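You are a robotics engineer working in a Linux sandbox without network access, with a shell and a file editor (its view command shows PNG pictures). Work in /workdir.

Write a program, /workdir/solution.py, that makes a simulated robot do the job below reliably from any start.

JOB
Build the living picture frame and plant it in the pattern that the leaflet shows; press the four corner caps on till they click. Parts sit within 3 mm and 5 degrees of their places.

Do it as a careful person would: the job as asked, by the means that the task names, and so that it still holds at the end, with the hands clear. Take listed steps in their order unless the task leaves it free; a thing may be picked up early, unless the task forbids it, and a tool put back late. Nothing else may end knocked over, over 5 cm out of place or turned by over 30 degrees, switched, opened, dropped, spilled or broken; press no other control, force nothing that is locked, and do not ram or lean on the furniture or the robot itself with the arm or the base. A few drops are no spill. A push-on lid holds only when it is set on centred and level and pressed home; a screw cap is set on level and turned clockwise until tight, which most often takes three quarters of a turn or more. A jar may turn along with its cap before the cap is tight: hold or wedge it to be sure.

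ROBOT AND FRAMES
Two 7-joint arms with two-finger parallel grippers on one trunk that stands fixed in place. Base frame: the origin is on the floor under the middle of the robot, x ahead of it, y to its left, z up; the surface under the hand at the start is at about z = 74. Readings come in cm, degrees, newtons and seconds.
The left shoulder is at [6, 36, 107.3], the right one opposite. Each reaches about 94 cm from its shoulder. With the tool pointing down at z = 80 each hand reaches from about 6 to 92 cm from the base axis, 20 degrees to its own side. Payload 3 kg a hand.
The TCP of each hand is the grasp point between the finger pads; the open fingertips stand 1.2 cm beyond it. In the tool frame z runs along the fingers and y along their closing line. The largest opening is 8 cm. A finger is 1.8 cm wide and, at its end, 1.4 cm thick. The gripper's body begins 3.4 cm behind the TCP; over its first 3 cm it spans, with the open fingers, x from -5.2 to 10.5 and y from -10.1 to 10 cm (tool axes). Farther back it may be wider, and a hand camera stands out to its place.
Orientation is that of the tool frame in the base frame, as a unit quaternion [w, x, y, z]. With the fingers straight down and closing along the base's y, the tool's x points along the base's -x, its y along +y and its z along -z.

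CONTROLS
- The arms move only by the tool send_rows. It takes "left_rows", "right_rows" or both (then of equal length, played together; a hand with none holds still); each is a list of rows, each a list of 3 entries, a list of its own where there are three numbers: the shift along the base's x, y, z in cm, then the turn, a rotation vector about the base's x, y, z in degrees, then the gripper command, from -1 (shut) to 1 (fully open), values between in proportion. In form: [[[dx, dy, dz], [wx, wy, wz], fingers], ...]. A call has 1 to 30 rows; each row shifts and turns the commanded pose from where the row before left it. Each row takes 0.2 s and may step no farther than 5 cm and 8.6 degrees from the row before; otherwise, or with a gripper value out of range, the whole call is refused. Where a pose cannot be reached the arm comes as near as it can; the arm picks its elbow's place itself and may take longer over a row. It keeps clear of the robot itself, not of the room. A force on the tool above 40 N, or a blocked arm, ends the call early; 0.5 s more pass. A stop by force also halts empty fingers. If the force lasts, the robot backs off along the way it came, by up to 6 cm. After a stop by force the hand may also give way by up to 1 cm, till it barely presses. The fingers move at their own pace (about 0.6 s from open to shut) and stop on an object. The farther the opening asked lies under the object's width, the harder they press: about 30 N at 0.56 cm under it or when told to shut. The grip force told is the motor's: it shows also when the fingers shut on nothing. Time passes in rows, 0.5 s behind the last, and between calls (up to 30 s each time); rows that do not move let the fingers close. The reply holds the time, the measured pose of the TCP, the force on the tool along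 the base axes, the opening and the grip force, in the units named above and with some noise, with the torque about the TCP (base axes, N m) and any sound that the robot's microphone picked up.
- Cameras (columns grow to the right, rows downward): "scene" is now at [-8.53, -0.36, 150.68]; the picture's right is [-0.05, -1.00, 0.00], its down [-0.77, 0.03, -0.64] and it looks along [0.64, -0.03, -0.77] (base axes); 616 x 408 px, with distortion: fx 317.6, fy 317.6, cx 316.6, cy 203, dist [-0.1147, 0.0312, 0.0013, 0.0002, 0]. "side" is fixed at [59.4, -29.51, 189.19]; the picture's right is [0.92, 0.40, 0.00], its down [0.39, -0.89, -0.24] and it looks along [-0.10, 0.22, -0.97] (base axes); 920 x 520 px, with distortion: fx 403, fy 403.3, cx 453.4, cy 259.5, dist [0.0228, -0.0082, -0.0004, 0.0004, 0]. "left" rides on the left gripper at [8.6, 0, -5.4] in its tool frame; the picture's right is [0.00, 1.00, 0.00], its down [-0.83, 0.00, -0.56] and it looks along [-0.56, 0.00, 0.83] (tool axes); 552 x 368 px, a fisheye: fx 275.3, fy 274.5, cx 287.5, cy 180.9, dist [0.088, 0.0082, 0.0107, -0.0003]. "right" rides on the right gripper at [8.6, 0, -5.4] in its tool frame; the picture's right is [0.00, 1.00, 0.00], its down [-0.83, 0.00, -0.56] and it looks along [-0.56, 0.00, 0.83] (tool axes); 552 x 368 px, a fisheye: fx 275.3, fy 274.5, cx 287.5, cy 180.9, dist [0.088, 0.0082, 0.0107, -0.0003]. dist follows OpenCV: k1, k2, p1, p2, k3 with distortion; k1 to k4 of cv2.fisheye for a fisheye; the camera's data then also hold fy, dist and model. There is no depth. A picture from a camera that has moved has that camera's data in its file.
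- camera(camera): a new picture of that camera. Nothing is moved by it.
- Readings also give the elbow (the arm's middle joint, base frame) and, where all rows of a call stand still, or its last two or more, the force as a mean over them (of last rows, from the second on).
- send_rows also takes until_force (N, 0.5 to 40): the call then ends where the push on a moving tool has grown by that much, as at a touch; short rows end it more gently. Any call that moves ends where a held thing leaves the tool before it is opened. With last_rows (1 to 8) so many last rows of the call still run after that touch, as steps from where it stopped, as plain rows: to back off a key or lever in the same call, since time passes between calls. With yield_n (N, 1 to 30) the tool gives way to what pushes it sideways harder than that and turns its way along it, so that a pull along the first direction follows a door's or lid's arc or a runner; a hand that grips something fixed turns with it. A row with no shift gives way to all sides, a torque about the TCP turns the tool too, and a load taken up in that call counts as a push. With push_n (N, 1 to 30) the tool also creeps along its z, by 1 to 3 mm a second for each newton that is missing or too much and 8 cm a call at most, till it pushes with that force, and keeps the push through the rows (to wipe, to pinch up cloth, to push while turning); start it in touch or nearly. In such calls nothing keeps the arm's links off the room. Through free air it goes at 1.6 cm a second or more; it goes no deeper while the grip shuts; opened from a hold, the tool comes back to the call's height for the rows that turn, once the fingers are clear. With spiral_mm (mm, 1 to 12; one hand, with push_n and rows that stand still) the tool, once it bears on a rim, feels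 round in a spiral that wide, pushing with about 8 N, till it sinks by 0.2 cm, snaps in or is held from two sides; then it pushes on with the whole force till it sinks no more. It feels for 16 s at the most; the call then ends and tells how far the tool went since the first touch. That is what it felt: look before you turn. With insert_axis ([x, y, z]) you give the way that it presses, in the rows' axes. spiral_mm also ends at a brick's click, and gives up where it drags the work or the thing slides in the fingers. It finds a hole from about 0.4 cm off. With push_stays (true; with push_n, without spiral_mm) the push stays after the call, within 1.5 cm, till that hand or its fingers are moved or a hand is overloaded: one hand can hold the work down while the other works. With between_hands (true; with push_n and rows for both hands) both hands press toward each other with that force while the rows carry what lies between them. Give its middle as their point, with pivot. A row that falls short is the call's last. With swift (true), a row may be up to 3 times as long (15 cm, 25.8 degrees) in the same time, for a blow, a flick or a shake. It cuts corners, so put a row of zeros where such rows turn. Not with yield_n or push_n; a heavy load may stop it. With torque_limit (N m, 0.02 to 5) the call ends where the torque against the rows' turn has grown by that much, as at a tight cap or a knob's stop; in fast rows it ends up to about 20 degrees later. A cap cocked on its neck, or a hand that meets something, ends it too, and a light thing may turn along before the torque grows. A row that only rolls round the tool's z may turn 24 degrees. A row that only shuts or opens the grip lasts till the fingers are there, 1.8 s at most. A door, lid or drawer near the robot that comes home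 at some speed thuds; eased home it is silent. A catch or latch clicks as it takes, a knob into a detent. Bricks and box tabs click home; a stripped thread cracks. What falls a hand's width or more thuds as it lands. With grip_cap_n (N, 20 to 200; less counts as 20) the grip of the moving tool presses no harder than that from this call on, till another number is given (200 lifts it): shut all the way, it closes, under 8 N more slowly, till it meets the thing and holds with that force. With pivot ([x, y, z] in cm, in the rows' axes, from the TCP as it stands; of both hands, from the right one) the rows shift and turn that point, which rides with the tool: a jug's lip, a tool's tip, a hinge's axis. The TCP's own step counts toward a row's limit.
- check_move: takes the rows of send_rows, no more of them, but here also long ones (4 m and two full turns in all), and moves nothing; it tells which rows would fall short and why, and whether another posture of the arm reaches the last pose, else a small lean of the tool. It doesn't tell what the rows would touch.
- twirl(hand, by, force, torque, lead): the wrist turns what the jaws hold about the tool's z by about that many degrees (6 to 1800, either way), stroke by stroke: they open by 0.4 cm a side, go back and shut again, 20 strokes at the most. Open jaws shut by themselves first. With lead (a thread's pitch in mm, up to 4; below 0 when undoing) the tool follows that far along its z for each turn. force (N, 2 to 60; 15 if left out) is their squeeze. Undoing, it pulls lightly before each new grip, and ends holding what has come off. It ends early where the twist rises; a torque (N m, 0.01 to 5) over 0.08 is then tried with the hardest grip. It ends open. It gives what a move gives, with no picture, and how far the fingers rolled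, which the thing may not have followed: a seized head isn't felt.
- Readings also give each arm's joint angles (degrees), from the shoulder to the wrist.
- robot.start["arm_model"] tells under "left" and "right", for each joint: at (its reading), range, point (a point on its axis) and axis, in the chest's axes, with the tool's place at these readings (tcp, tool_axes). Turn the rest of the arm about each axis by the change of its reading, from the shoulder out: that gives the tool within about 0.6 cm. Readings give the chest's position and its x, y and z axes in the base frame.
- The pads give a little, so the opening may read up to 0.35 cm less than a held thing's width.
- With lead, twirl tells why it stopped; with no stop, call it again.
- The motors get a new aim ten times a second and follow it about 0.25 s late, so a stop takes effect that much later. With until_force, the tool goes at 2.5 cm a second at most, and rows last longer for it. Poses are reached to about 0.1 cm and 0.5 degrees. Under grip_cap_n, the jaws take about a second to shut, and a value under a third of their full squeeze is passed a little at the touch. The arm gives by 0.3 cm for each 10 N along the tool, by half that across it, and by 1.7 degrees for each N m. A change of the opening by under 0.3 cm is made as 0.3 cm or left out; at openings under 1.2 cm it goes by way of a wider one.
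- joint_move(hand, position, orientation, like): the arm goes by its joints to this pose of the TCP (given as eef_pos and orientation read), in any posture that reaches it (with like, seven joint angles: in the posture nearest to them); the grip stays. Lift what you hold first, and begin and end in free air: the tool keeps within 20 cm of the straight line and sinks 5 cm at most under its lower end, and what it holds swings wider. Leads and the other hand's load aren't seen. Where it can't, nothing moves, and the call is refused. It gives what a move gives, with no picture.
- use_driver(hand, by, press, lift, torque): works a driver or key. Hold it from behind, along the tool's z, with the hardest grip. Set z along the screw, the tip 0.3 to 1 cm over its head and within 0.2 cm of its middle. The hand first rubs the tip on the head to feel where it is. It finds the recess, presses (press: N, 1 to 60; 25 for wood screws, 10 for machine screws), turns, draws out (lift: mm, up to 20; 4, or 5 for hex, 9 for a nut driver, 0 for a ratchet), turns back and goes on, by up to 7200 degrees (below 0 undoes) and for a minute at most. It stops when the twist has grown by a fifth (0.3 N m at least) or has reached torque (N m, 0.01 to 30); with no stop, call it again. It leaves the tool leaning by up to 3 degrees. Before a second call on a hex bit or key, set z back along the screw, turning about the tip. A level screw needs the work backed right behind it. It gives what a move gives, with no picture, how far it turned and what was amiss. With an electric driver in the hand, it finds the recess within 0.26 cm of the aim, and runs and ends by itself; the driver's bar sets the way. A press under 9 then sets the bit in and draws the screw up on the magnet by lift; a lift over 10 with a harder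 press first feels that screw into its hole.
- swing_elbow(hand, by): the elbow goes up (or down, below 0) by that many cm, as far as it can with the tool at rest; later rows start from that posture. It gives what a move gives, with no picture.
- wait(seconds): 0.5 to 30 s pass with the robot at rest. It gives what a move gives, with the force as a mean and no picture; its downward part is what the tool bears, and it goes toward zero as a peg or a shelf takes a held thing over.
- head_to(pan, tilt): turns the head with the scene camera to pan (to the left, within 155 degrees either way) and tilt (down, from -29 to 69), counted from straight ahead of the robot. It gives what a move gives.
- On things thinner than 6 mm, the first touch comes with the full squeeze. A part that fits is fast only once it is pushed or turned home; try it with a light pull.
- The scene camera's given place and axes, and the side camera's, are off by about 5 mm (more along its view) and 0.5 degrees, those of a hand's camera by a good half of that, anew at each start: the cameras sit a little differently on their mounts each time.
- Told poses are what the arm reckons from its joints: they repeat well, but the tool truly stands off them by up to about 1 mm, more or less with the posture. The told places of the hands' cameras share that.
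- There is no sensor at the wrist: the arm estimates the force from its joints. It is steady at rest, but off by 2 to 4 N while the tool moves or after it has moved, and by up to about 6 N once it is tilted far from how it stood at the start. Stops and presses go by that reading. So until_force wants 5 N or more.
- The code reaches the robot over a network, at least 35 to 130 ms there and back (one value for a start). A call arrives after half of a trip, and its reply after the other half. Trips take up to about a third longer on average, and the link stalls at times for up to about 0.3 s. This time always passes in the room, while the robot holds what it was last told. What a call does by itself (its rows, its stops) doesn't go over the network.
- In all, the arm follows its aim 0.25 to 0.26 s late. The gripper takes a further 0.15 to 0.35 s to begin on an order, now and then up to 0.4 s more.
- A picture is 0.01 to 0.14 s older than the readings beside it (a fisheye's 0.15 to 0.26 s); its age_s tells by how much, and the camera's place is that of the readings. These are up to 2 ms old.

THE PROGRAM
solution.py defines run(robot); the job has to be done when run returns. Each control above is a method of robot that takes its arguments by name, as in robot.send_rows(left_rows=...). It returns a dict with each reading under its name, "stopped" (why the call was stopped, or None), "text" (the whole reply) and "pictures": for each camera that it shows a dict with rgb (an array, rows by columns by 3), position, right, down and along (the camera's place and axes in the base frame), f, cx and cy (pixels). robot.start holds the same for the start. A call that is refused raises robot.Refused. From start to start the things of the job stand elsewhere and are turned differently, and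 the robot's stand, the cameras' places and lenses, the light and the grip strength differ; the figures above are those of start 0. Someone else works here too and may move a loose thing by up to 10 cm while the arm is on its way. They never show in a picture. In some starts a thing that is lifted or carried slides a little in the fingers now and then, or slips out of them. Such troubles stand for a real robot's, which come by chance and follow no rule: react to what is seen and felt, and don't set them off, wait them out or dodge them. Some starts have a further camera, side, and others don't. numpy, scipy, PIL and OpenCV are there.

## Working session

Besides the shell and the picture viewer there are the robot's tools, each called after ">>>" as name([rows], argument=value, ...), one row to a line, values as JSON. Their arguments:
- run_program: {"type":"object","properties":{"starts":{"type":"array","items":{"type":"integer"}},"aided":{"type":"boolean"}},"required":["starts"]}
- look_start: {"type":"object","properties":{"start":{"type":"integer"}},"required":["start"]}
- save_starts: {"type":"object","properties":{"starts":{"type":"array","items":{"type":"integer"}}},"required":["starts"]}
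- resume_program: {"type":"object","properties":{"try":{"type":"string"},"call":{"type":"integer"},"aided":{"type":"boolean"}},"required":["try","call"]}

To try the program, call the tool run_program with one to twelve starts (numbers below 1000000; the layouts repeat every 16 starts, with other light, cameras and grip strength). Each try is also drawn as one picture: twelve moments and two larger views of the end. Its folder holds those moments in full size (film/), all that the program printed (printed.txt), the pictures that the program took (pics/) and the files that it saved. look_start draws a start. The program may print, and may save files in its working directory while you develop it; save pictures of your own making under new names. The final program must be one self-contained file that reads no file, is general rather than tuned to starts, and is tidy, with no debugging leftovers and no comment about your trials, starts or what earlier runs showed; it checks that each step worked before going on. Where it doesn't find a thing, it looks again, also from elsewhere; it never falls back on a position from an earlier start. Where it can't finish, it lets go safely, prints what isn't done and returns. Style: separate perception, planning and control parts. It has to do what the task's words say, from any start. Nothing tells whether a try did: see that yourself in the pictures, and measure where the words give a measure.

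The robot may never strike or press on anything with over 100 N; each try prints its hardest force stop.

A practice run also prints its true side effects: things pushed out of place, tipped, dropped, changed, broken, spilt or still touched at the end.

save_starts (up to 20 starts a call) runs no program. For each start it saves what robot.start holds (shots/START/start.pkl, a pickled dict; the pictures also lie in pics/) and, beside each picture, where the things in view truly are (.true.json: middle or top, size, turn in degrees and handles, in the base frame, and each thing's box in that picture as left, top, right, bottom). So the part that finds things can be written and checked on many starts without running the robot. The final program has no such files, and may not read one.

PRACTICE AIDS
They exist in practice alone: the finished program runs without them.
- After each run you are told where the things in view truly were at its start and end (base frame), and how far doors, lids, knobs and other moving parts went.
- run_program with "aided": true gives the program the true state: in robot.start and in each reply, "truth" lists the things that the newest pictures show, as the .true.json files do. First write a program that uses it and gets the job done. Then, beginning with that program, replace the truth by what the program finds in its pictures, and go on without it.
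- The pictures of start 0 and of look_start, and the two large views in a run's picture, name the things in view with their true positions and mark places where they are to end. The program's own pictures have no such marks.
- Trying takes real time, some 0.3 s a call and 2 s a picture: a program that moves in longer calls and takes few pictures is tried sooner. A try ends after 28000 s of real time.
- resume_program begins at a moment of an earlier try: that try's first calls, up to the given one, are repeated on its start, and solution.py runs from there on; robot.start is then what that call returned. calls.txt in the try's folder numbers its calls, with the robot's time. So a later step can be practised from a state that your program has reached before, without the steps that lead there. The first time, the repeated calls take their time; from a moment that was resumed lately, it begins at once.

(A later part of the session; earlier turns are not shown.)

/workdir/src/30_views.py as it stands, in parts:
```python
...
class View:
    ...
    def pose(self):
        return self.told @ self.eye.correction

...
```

>>> run_program(starts=[0,1,4,7,10,12], aided=true)

```text
start 0: the program ran to its end; ended at 489 s after 327 calls; force stops 0; side effects: lp short1 is still touched; lp cap0 is still touched; picture: runs/011_start0/film.png
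truly, at the start (base frame, cm): long frame side middle [55.0, -24.0, 76.9], turned 0.0 degrees; short frame side middle [75.6, -44.7, 76.9], turned 178.0 degrees; long frame side middle [55.0, -29.5, 76.9], turned 0.0 degrees; short frame side middle [61.5, -40.2, 76.9], turned 0.0 degrees; long divider middle [41.5, -4.5, 76.8], turned -90.0 degrees; short divider middle [44.5, -36.0, 76.6], turned 0.0 degrees; short divider middle [44.5, -40.5, 76.6], turned 0.0 degrees; short divider middle [44.5, -45.0, 76.6], turned 0.0 degrees; purple echeveria plug middle [56.4, 15.6, 77.8], turned 93.0 degrees; blue echeveria plug middle [41.2, 38.5, 77.8], turned 105.0 degrees; golden sedum plug middle [65.8, 14.0, 77.9], turned 136.0 degrees; houseleek plug middle [46.5, 17.4, 77.8], turned -90.0 degrees; houseleek plug middle [48.9, 36.6, 77.8], turned 134.0 degrees; golden sedum plug middle [46.5, 26.2, 77.9], turned -90.0 degrees; blue echeveria plug middle [67.9, 25.2, 77.8], turned -173.0 degrees; purple echeveria plug middle [70.2, 35.8, 77.8], turned 38.0 degrees
truly, at the end (base frame, cm): long frame side middle [50.5, -4.3, 80.1], turned 90.0 degrees; short frame side middle [56.8, -16.6, 78.8], turned 180.0 degrees; long frame side middle [63.3, -4.4, 78.9], turned 90.0 degrees; short frame side middle [57.0, 7.9, 80.2], turned 0.0 degrees; long divider middle [41.5, -4.5, 76.8], turned -90.0 degrees; short divider middle [44.5, -36.0, 76.6], turned 0.0 degrees; short divider middle [44.5, -40.5, 76.6], turned 0.0 degrees; short divider middle [44.5, -45.0, 76.6], turned 0.0 degrees; purple echeveria plug middle [56.4, 15.6, 77.8], turned 93.0 degrees; blue echeveria plug middle [41.2, 38.5, 77.8], turned 105.0 degrees; golden sedum plug middle [65.8, 14.0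, 77.9], turned 136.0 degrees; houseleek plug middle [46.5, 17.4, 77.8], turned -90.0 degrees; houseleek plug middle [48.9, 36.6, 77.8], turned 134.0 degrees; golden sedum plug middle [46.5, 26.2, 77.9], turned -90.0 degrees; blue echeveria plug middle [67.9, 25.2, 77.8], turned -173.0 degrees; purple echeveria plug middle [70.2, 35.8, 77.8], turned 38.0 degrees
Stopped, because no way was found to put in the cap at x -6.4, y 12.2 of the board. Not in place: cap at x -6.

start 1: the program ran to its end; ended at 898 s after 591 calls; force stops 0; side effects: none; picture: runs/011_start1/film.png
truly, at the start (base frame, cm): long frame side middle [54.0, -12.5, 76.9], turned 175.0 degrees; short frame side middle [61.5, -25.0, 76.9], turned 0.0 degrees; long frame side middle [55.0, -19.5, 76.9], turned 0.0 degrees; short frame side middle [74.0, -28.7, 76.9], turned 97.0 degrees; long divider middle [41.5, 5.5, 76.8], turned -90.0 degrees; short divider middle [44.5, -26.0, 76.6], turned 0.0 degrees; short divider middle [44.5, -30.5, 76.6], turned 0.0 degrees; short divider middle [44.5, -35.0, 76.6], turned 0.0 degrees; purple echeveria plug middle [51.4, 48.2, 77.8], turned -35.0 degrees; blue echeveria plug middle [39.0, 45.7, 77.8], turned 27.0 degrees; golden sedum plug middle [61.1, 37.4, 77.9], turned 141.0 degrees; houseleek plug middle [46.5, 27.4, 77.8], turned -90.0 degrees; houseleek plug middle [75.0, 36.7, 77.8], turned 94.0 degrees; golden sedum plug middle [67.3, 28.5, 77.9], turned 45.0 degrees; blue echeveria plug middle [72.5, 49.6, 77.8], turned -8.0 degrees; purple echeveria plug middle [59.5, 23.9, 77.8], turned 14.0 degrees
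truly, at the end (base frame, cm): long frame side middle [50.9, 5.6, 78.1], turned -90.0 degrees; short frame side middle [57.3, 17.8, 78.1], turned 0.0 degrees; long frame side middle [63.7, 5.5, 78.1], turned 90.0 degrees; short frame side middle [57.2, -6.7, 78.1], turned 180.0 degrees; long divider middle [57.3, 5.5, 77.6], turned -90.0 degrees; short divider middle [57.3, 11.3, 77.8], turned 0.0 degrees; short divider middle [57.3, 5.5, 77.8], turned 0.0 degrees; short divider middle [57.2, -0.3, 77.8], turned 0.0 degrees; purple echeveria plug middle [60.4, 14.4, 79.0], turned -90.0 degrees; blue echeveria plug middle [60.3, 8.4, 79.0], turned 0.0 degrees; golden sedum plug middle [60.2, 2.7, 79.1], turned -180.0 degrees; houseleek plug middle [60.2, -3.2, 79.0], turned -90.0 degrees; houseleek plug middle [54.6, 14.5, 79.0], turned 179.0 degrees; golden sedum plug middle [54.3, 8.5, 79.1], turned 90.0 degrees; blue echeveria plug middle [54.5, 2.7, 79.0], turned 0.0 degrees; purple echeveria plug middle [54.5, -3.2, 79.0], turned 90.0 degrees
The frame is built and planted.

start 4: the program ran to its end; ended at 857 s after 582 calls; force stops 0; side effects: none; picture: runs/011_start4/film.png
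truly, at the start (base frame, cm): long frame side middle [55.0, -14.0, 76.9], turned 0.0 degrees; short frame side middle [61.3, -27.2, 76.9], turned -21.0 degrees; long frame side middle [55.0, -19.5, 76.9], turned 0.0 degrees; short frame side middle [61.1, -39.4, 76.9], turned 3.0 degrees; long divider middle [41.5, 5.5, 76.8], turned -90.0 degrees; short divider middle [44.5, -26.0, 76.6], turned 0.0 degrees; short divider middle [44.5, -30.5, 76.6], turned 0.0 degrees; short divider middle [44.5, -35.0, 76.6], turned 0.0 degrees; purple echeveria plug middle [59.4, 27.6, 77.8], turned 109.0 degrees; blue echeveria plug middle [73.4, 33.7, 77.8], turned 155.0 degrees; golden sedum plug middle [65.5, 36.2, 77.9], turned -90.0 degrees; houseleek plug middle [54.5, 52.3, 77.4], turned -151.0 degrees; houseleek plug middle [57.5, 43.6, 77.8], turned -58.0 degrees; golden sedum plug middle [66.0, 25.6, 77.9], turned 180.0 degrees; blue echeveria plug middle [56.0, 36.2, 77.8], turned -90.0 degrees; purple echeveria plug middle [72.9, 48.2, 77.8], turned 107.0 degrees
truly, at the end (base frame, cm): long frame side middle [50.8, 5.7, 78.1], turned 90.0 degrees; short frame side middle [57.1, -6.6, 78.1], turned 0.0 degrees; long frame side middle [63.6, 5.6, 78.1], turned 90.0 degrees; short frame side middle [57.2, 17.9, 78.1], turned -1.0 degrees; long divider middle [57.2, 5.6, 77.6], turned -90.0 degrees; short divider middle [57.2, -0.2, 77.8], turned 0.0 degrees; short divider middle [57.2, 11.4, 77.8], turned 0.0 degrees; short divider middle [57.1, 5.6, 77.8], turned -1.0 degrees; purple echeveria plug middle [54.2, -3.0, 79.0], turned 180.0 degrees; blue echeveria plug middle [60.2, 8.5, 79.0], turned 180.0 degrees; golden sedum plug middle [60.2, 2.7, 79.1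], turned -91.0 degrees; houseleek plug middle [54.5, 14.3, 79.0], turned -90.0 degrees; houseleek plug middle [60.2, -3.1, 79.0], turned -90.0 degrees; golden sedum plug middle [54.3, 8.6, 79.1], turned 180.0 degrees; blue echeveria plug middle [54.3, 2.7, 79.0], turned -90.0 degrees; purple echeveria plug middle [60.1, 14.3, 79.0], turned 89.0 degrees
The frame is built and planted.

start 7: the program ran to its end; ended at 673 s after 458 calls; force stops 0; side effects: none; picture: runs/011_start7/film.png
truly, at the start (base frame, cm): long frame side middle [65.0, -29.0, 76.9], turned 0.0 degrees; short frame side middle [71.5, -40.0, 76.9], turned 0.0 degrees; long frame side middle [65.0, -34.5, 76.9], turned 0.0 degrees; short frame side middle [71.5, -45.2, 76.9], turned 0.0 degrees; long divider middle [51.5, -9.5, 76.8], turned -90.0 degrees; short divider middle [54.5, -41.0, 76.6], turned 0.0 degrees; short divider middle [54.5, -45.5, 76.6], turned 0.0 degrees; short divider middle [54.5, -50.0, 76.6], turned 0.0 degrees; purple echeveria plug middle [78.0, 34.0, 77.8], turned -4.0 degrees; blue echeveria plug middle [50.4, 31.7, 77.8], turned -173.0 degrees; golden sedum plug middle [82.1, 24.8, 77.9], turned 81.0 degrees; houseleek plug middle [67.5, 10.3, 77.8], turned 102.0 degrees; houseleek plug middle [69.9, 29.9, 77.8], turned -5.0 degrees; golden sedum plug middle [56.5, 21.2, 77.9], turned -90.0 degrees; blue echeveria plug middle [59.1, 33.2, 77.8], turned -142.0 degrees; purple echeveria plug middle [75.8, 11.2, 77.8], turned 47.0 degrees
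truly, at the end (base frame, cm): long frame side middle [61.1, -9.4, 78.1], turned 90.0 degrees; short frame side middle [71.5, -40.0, 76.9], turned 0.0 degrees; long frame side middle [73.8, -9.5, 78.1], turned 90.0 degrees; short frame side middle [71.5, -45.2, 76.9], turned 0.0 degrees; long divider middle [51.5, -9.5, 76.8], turned -90.0 degrees; short divider middle [54.5, -41.0, 76.6], turned 0.0 degrees; short divider middle [54.5, -45.5, 76.6], turned 0.0 degrees; short divider middle [54.5, -50.0, 76.6], turned 0.0 degrees; purple echeveria plug middle [78.0, 34.0, 77.8], turned -4.0 degrees; blue echeveria plug middle [50.4, 31.7, 77.8], turned -173.0 degrees; golden sedum plug middle [82.1, 24.8, 77.9], turned 81.0 degrees; houseleek plug middle [67.5, 10.3, 77.8], turned 102.0 degrees; houseleek plug middle [69.9, 29.9, 77.8], turned -5.0 degrees; golden sedum plug middle [56.5, 21.2, 77.9], turned -90.0 degrees; blue echeveria plug middle [59.1, 33.2, 77.8], turned -142.0 degrees; purple echeveria plug middle [75.8, 11.2, 77.8], turned 47.0 degrees
Stopped, because no way was found to put in the long side at x -6.5, y 0.0 of the board. Not in place: long si

start 10: the program ran to its end; ended at 1632 s after 812 calls; force stops 1, the hardest at 40 N; side effects: none; picture: runs/011_start10/film.png
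truly, at the start (base frame, cm): long frame side middle [50.0, -29.0, 76.9], turned 0.0 degrees; short frame side middle [56.5, -40.0, 76.9], turned 0.0 degrees; long frame side middle [50.0, -34.5, 76.9], turned 0.0 degrees; short frame side middle [67.9, -45.7, 76.9], turned -96.0 degrees; long divider middle [36.5, -9.5, 76.8], turned -90.0 degrees; short divider middle [39.5, -41.0, 76.6], turned 0.0 degrees; short divider middle [39.5, -45.5, 76.6], turned 0.0 degrees; short divider middle [39.5, -50.0, 76.6], turned 0.0 degrees; purple echeveria plug middle [34.2, 31.8, 77.8], turned 128.0 degrees; blue echeveria plug middle [41.5, 30.0, 77.8], turned -90.0 degrees; golden sedum plug middle [57.0, 19.8, 77.9], turned 85.0 degrees; houseleek plug middle [57.6, 12.2, 77.8], turned -162.0 degrees; houseleek plug middle [69.6, 30.9, 77.8], turned -97.0 degrees; golden sedum plug middle [52.7, 29.0, 77.9], turned -2.0 degrees; blue echeveria plug middle [70.5, 20.3, 77.8], turned 60.0 degrees; purple echeveria plug middle [63.4, 35.0, 77.8], turned -93.0 degrees
truly, at the end (base frame, cm): long frame side middle [45.2, -9.5, 78.1], turned 88.0 degrees; short frame side middle [52.0, 2.5, 78.1], turned -2.0 degrees; long frame side middle [58.0, -10.1, 78.1], turned 88.0 degrees; short frame side middle [51.1, -22.0, 78.1], turned -2.0 degrees; long divider middle [51.6, -9.9, 77.6], turned -92.0 degrees; short divider middle [51.5, -9.9, 77.8], turned -1.0 degrees; short divider middle [43.7, -34.5, 76.6], turned 0.0 degrees; short divider middle [44.1, 15.5, 76.6], turned 90.0 degrees; purple echeveria plug middle [34.2, 31.8, 77.8], turned 128.0 degrees; blue echeveria plug middle [41.5, 30.0, 77.8], turned -90.0 degrees; golden sedum plug middle [57.0, 19.8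, 77.9], turned 85.0 degrees; houseleek plug middle [57.6, 12.2, 77.8], turned -162.0 degrees; houseleek plug middle [69.6, 30.9, 77.8], turned -97.0 degrees; golden sedum plug middle [52.7, 29.0, 77.9], turned -2.0 degrees; blue echeveria plug middle [70.5, 20.3, 77.8], turned 60.0 degrees; purple echeveria plug middle [63.4, 35.0, 77.8], turned -93.0 degrees
Stopped, because no way was found to put in the short divider at x 0.0, y 0.0 of the board. Not in place: shor

start 12: the program ran to its end; ended at 1190 s after 612 calls; force stops 0; side effects: none; picture: runs/011_start12/film.png
truly, at the start (base frame, cm): long frame side middle [65.0, -24.0, 76.9], turned 0.0 degrees; short frame side middle [71.5, -35.0, 76.9], turned 0.0 degrees; long frame side middle [65.0, -29.5, 76.9], turned 0.0 degrees; short frame side middle [71.5, -40.2, 76.9], turned 0.0 degrees; long divider middle [51.5, -4.5, 76.8], turned -90.0 degrees; short divider middle [54.5, -36.0, 76.6], turned 0.0 degrees; short divider middle [54.5, -40.5, 76.6], turned 0.0 degrees; short divider middle [54.5, -45.0, 76.6], turned 0.0 degrees; purple echeveria plug middle [69.8, 17.3, 77.8], turned -91.0 degrees; blue echeveria plug middle [53.0, 35.0, 77.8], turned -120.0 degrees; golden sedum plug middle [82.8, 27.6, 77.9], turned 65.0 degrees; houseleek plug middle [56.5, 17.4, 77.8], turned -90.0 degrees; houseleek plug middle [71.9, 37.5, 77.8], turned 98.0 degrees; golden sedum plug middle [77.5, 13.6, 77.9], turned -76.0 degrees; blue echeveria plug middle [66.0, 26.2, 77.8], turned -90.0 degrees; purple echeveria plug middle [74.3, 25.7, 77.8], turned -151.0 degrees
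truly, at the end (base frame, cm): long frame side middle [61.1, -3.8, 78.1], turned 89.0 degrees; short frame side middle [67.6, 8.4, 78.1], turned -1.0 degrees; long frame side middle [73.8, -4.0, 78.1], turned 89.0 degrees; short frame side middle [67.4, -16.2, 78.1], turned -1.0 degrees; long divider middle [51.5, -4.5, 76.8], turned -90.0 degrees; short divider middle [54.5, -36.0, 76.6], turned 0.0 degrees; short divider middle [54.5, -40.5, 76.6], turned 0.0 degrees; short divider middle [54.5, -45.0, 76.6], turned 0.0 degrees; purple echeveria plug middle [69.8, 17.3, 77.8], turned -91.0 degrees; blue echeveria plug middle [53.0, 35.0, 77.8], turned -120.0 degrees; golden sedum plug middle [82.8, 27.6, 77.9], turned 65.0 degrees; houseleek plug middle [56.5, 17.4, 77.8], turned -90.0 degrees; houseleek plug middle [71.9, 37.5, 77.8], turned 98.0 degrees; golden sedum plug middle [77.5, 13.6, 77.9], turned -76.0 degrees; blue echeveria plug middle [66.0, 26.2, 77.8], turned -90.0 degrees; purple echeveria plug middle [74.3, 25.7, 77.8], turned -151.0 degrees
Stopped, because no way was found to put in the cap at x 6.4, y 12.2 of the board. Not in place: cap at x 6.4,
```

```bash
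cd /workdir; cat > dev/tr.sh <<'E'
#!/bin/bash
# usage: tr.sh run from_call to_call [width]
awk -v a=$2 -v b=$3 '{n=substr($1,2)+0; if(n>=a&&n<=b) print}' /workdir/runs/$1*/trace.txt | sed -e 's/of the board//; s/the commanded pose.*//; s/  */ /g; s/-0\. /0 /g; s/0\. /0 /g; s/ p\([0-9]*\) [0-9]*s\]/ p\1]/' | cut -c1-${4:-150}
E
chmod +x dev/tr.sh; dev/tr.sh 011_start0 230 300; echo; dev/tr.sh 011_start7 100 200 | head -36
```

```text
[232 p43] examine False 1 [ 0.21 -0.06 0 ] [0.22 7.36]
[235 p44] examine True 2 [ 0.23 -0.13 0 ] [0.26 0.03]
[235 p44] PLAN 1.4s cap [67.5, -17.6, 75.6] t0 -> cap at x -6.4, y 12.2 r c0.9 o4.0 k0 g[-0.0, 0.0, 0.8] yaw 0>45 tilt 0>0
[238 p45] track True [ 0.16 0.06 0 0.01 0 0.03] sup 0.80
[243 p45] hold 1.70
[248 p46] held [ 0.05 0.01 -0.04 -0.32 -4.86 -0.09] sup 0.81
[248 p46] board [ 0.27 -0.13 -0.56] 0.73
[251 p46] lined [ 0.01 -0.09] [ 0.28 -0.08 0.42]
[252 p46] !! ['heard: snap'] stopped in row 8 (right hand): the force on the tool changed by as much as was asked; 
[252 p46] rise 0.02 [-0.01 0 ] F [-3.1 -0.2 1. ]
[258 p47] examine False 1 [ 0.32 -0.07 0.02] [0.33 1.03]
[261 p48] examine False 2 [ 0.25 -0.16 0.19] [0.35 2.3 ]
[264 p49] examine False 3 [ 0.3 -0.11 0.01] [0.32 0.03]
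[264 p49] Mishap: the cap at x -6.4, y 12.2 does not sit in its place.
[279 p53] search 3.0s dropped ['gold plug [65.7, 14.0, 76.5] t0', 'green plug [46.5, 17.4, 76.5] t0', 'green plug [48.9, 36.7, 76.5] t0', 'gold plug [
[279 p53] PLAN 2.2s cap [51.0, 7.6, 80.8] t1 -> cap at x -6.4, y 12.2 l c1.0 o4.0 k0 g[-0.0, -0.0, 0.8] yaw -41>-30 tilt 1>0
[282 p54] track True [-0.02 0.04 0.02 -0.52 -0.64 1.03] sup 0.79
[287 p54] hold 1.68
[292 p55] held [0 0.01 0 -0.43 -0.02 0.02] sup 0.57
[292 p55] board [ 0.06 0.03 -0.22] 0.39
[295 p55] lined [0.05 0.03] [ 0.1 0.19 -0.06]
[296 p55] rise 0.04 [-0.03 0.05] F [ 0.2 -1.4 -2.4]

[100 p24] held [ 0.01 0.01 -0.03 0.01 0.5 -0.06] sup 0.77
[105 p25] examine True 1 [ 0.26 -0.04 0 ] [0.26 0.36]
[105 p25] PLAN 0.6s long side [65.0, -29.0, 77.0] t0 -> long side at x -6.5, y 0.0 r c1.2 o4.2 k0 g[7.7, -0.0, 0.9] yaw 0>90 tilt 0>0
[108 p26] track True [ 0.02 -0.02 -0.02 -0.01 0.1 -0.02] sup 0.81
[113 p26] hold 1.97
[118 p27] held [-0.02 0.01 -0.02 -0.03 -0.14 0.08] sup 0.85
[118 p27] board [ 0.33 0.13 -0.45] 0.84
[121 p27] lined [ 0.01 -0.04] [-0.2 -0.21 0.06]
[122 p27] rise 0.00 [ 0.06 -0.06] F [-1.8 1.3 1.8]
[126 p28] held [-0.01 0.01 -0.01 0.09 -0.07 -0.09] sup 0.78
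[131 p29] examine False 1 [ 0.34 0.1 0 ] [0.35 0.37]
[134 p30] examine False 2 [ 0.35 0.11 0 ] [0.37 0.43]
[137 p31] examine False 3 [ 0.35 0.11 0 ] [0.37 0.6 ]
[137 p31] Mishap: the long side at x -6.5, y 0.0 does not sit in its place.
[151 p35] search 1.7s dropped [] new ['long side [61.0, -9.3, 78.2] t0'] missing [] MB 267
[151 p35] PLAN 0.6s long side [61.0, -9.3, 78.2] t0 -> long side at x -6.5, y 0.0 r c0.8 o4.2 k0 g[-4.9, 0.0, 0.9] yaw 90>90 tilt 0>0
[155 p36] track True [ 0.01 0.05 0 0.02 -0.13 0.14] sup 0.93
[160 p36] hold 1.97
[166 p37] held [-0.03 0.01 -0.02 0.14 0.45 -0.12] sup 0.81
[166 p37] board [ 0.36 0.13 -0.36] 0.75
[169 p37] lined [-0.04 -0.03] [-0.12 -0.06 -0.06]
[170 p37] rise -0.01 [0.03 0.03] F [-1.5 2.1 0.6]
[173 p38] held [-0.01 0.01 0.01 0.01 0.13 -0.02] sup 0.75
[178 p39] examine False 1 [ 0.36 0.19 -0.32] [0.52 1.64]
[182 p40] examine False 2 [ 0.34 0.2 -0.07] [0.4 2.4]
[185 p41] examine False 3 [ 0.36 0.13 -0.01] [0.38 0.87]
[185 p41] Mishap: the long side at x -6.5, y 0.0 does not sit in its place.
[198 p45] search 1.8s dropped [] new ['long side [61.0, -9.3, 78.1] t0'] missing [] MB 267
[198 p45] PLAN 0.6s long side [61.0, -9.3, 78.1] t0 -> long side at x -6.5, y 0.0 r c0.8 o4.2 k0 g[-4.9, 0.0, 0.9] yaw 90>90 tilt 0>0
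```

```bash
cd /workdir; dev/tr.sh 011_start7 80 100; for s in 0 1 4 10 12; do echo == $s; dev/tr.sh 011_start$s 80 480 | grep -E "board \[|board N|rise|spiral" | awk '{$1="";$2="";print}' | sed 's/F \[.*//; s/board/B/; s/rise/r/' | cut -c1-230 | head -24 | tr -d '\n'; echo; done
```

```text
[82 p22] track True [ 0.02 -0.01 -0.02 0 -0.02 -0.08] sup 0.84
[87 p22] hold 1.97
[92 p23] held [ 0.02 0.01 -0.01 0.09 0.51 -0.04] sup 0.81
[92 p23] board [-0.02 -0.02 -0.01] 0.98
[95 p23] lined [ 0.04 -0.02] [0 -0.13 -0.11]
[97 p23] spiral None ["right joints allow a turn about the tool's z of: [210.0, -160.0]", 'the right tool went since the first touch: [0.22, 0.16, -0.
[97 p23] rise -0.02 [0.31 0.16] F [-4.2 5. 7.9]
[100 p24] held [ 0.01 0.01 -0.03 0.01 0.5 -0.06] sup 0.77
== 0
  B [-0.02 0 0.01] 0.96  r 0.01 [0 0.01]   B [ 0.02 0.03 -0.03] 0.81  r -0.04 [0 0.01]   B [-0.01 -0.01 -0.01] 0.91  r 0.09 [0.06 0.01]   B [ 0.04 0 -0.02] 0.92  r 0.04 [ 0.01 -0.01]   B [-0.01 0.04 0.01] 0.72  r 0.10 [0.09 0.07]   B [ 0.24 0.25 -0.31] 0.79  r 0.04 [0.08 0.01]   B [ 0.27 -0.13 -0.56] 0.73  r 0.02 [-0.01 0 ]   B [ 0.06 0.03 -0.22] 0.39  r 0.04 [-0.03 0.05]   B [ 0.09 0.02 -0.14] 0.36  spiral None ["left joints allow a turn about the tool's z of: [250.0, -160.0]", 'the left tool went since the first touch: [-0.18, -0.04, -0  r 0.22 [-0.16 0 ]   B None 0.29
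== 1
  B [-0.02 -0.01 -0.01] 0.96  r -0.02 [-0.02 0.03]   B [0 0.01 0.02] 0.70  r -0.04 [0.05 0 ]   B [ 0.03 -0.04 -0.02] 0.80  spiral None ["right joints allow a turn about the tool's z of: [90.0, -280.0]", 'the right tool went since the first touch: [0.02, -0.31, -0  r -0.01 [ 0.07 -0.27]   B [-0.01 -0.01 0.04] 0.72  spiral stopped in row 4 (right hand): it sank and bears again, or is held from two sides;  r 0.02 [ 0.01 -0.18]   B [ 0.04 -0.3 -0.05] 0.54  r 0.15 [0.03 0.07]   B [0.11 0.08 0.03] 0.77  r 0.13 [0.08 0.01]   B [ 0.34 -0.1 0 ] 0.73  r 0.19 [-0.01 0.07]   B [ 0.3 0.11 -0.3 ] 0.79  r 0.01 [-0.05 -0.02]   B [ 0.34 -0.02 -0.36] 0.72  r 0.05 [0.01 0.02]   B [ 0.31 0.03 -0.32] 0.73  r 0.01 [0.02 0 ]   B [ 0.36 -0.05 -0.35] 0.74  r 0.10 [-0.05 0.08] 
== 4
  B [-0.01 0.02 -0.02] 0.97  r -0.00 [ 0.03 0 ]   B [ 0.02 0.01 -0.02] 0.92  r 0.02 [0.04 0.02]   B [ 0.01 -0.02 -0.04] 0.83  r 0.03 [ 0.05 -0.04]   B [ 0.03 0 -0.05] 0.85  r 0.04 [-0.04 0.01]   B [-0.02 0.02 -0.04] 0.69  r 0.21 [0.02 0 ]   B [ 0.13 0.28 -0.05] 0.83  r 0.18 [0.02 0.03]   B [ 0.11 0.03 -0.12] 0.71  r 0.13 [0.03 0.04]   B [ 0.24 0.17 -0.44] 0.81  r 0.06 [-0.06 -0.02]   B [ 0.12 0.07 -0.04] 0.55  r -0.09 [0.01 0.03]   B [ 0.13 0.09 -0.13] 0.66  r 0.06 [0.07 0.04]   B [ 0.11 0.06 -0.16] 0.65  r 0.01 [-0.01 0.07]   B [ 0.16 0.11 -0.15] 0.64  r -0.02 [0.08 0.03] 
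== 10
  B [-0.01 0.03 -0.01] 0.92  r 0.01 [0.05 0.02]   B [ 0.06 -0.05 -0.03] 0.88  r -0.03 [0 -0.09]   B [-0.09 -0.01 -0.05] 0.83  r 0.05 [ 0.02 -0.02]   B [ 0.06 0.02 -0.03] 0.79  r 0.04 [ 0.01 -0.01]   B [-0.07 0.03 0.03] 0.61  r 0.02 [0.01 0.04]   B [0.08 0.04 0.01] 0.80  r 0.14 [0.09 0.01]   B [ 0.01 -0.17 -0.13] 0.65  r 0.15 [ 0.01 -0.06]   B [ 0.05 -0.04 0.02] 0.72  spiral stopped in row 4 (right hand): it sank and bears again, or is held from two sides;  r -0.02 [0.15 0.03]   B [-0.08 -0.04 -0.02] 0.57  spiral stopped in row 4 (right hand): it sank and bears again, or is held from two sides;  r -0.05 [-0.2 -0.19]   B [-0.07 -0.14 -0.01] 0.55  spiral stopped in row 4 (right hand): it sank and bears again, or is held from two sides;  r 0.09 [-0.07 -0.21]   B [-0.11 -0.31 -0.37] 0.68
== 12
  B [-0.04 0.01 0.01] 0.97  r 0.03 [0.06 0.01]   B [0 -0.01 -0.04] 0.89  r -0.00 [0.1 0.07]   B [ 0.04 -0.02 -0.11] 0.81  r 0.10 [0.04 0.02]   B [ 0.03 0.02 0 ] 0.79  r 0.03 [ 0.03 -0.02]   B [-0.01 0.02 0.03] 0.60  r 0.14 [0.02 0 ]   B [ 0.16 0.33 -0.28] 0.48  spiral None ["right joints allow a turn about the tool's z of: [140.0, -240.0]", 'the right tool went since the first touch: [-0.16, -0.01,  r 1.60 [-0.12 0 ]   B [ 0.18 0.36 -0.35] 0.55  spiral None ["right joints allow a turn about the tool's z of: [140.0, -240.0]", 'the right tool went since the first touch: [-0.23, 0.04, 0  r 1.59 [-0.16 0.14]   B [ 0.2 0.35 -0.32] 0.45  spiral None ["right joints allow a turn about the tool's z of: [140.0, -240.0]", 'the right tool went since the first touch: [-0.16, 0.01, 0  r 1.61 [-0.13 0.05]   B [ 0.2 0.37 -0.38] 0.48  spiral None ["right joints allow a turn about the tool's z of: [130.0, -240.0]", 'the right tool went since the first touch: [-0.19, 0.12, -  r 1.58 [-0.15 0.19]   B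 [ 0.2 0.38 -0.45] 0.51  spiral None ["right joints allow a turn about the tool's z of: [130.0, -240.0]", 'the right tool went since the first touch: [-0.24, 0.05, 0
```

```bash
cd /workdir; ls; wc -l src/*.py; ls dev runs
```

```text
dev
pics
runs
shots
solution.py
src
start0
  171 src/10_geometry.py
  179 src/20_kit.py
  145 src/30_views.py
  134 src/35_fit.py
  147 src/40_bench.py
  180 src/45_find.py
  181 src/50_scene.py
  327 src/60_plan.py
  130 src/70_control.py
  200 src/75_skills.py
  172 src/80_job.py
 1966 total
dev:
ba2.pkl
ba_cam.pkl
ba_tool.pkl
build.py
c1.py
c2.py
c3.py
c4.py
cal.pkl
chk1.py
chk2.py
chk3.py
chk4.py
chk5.py
chk6.py
colours.pkl
ed.py
env.py
ex1.py
ex2.py
ex3.py
ex4.py
ex5.py
exlib.py
meas.py
mont.py
t1.py
t2.py
t3.py
t4.py
t5.py
t6.py
t7.py
t8.py
t9.py
tr.sh
trace.py

runs:
002_start1
007_start0
008_start17
008_start18
008_start19
008_start20
008_start21
008_start25
008_start27
008_start30
008_start31
009_start0
010_start0
010_start1
010_start10
010_start4
010_start7
010_start8
011_start0
011_start1
011_start10
011_start12
011_start4
011_start7
```

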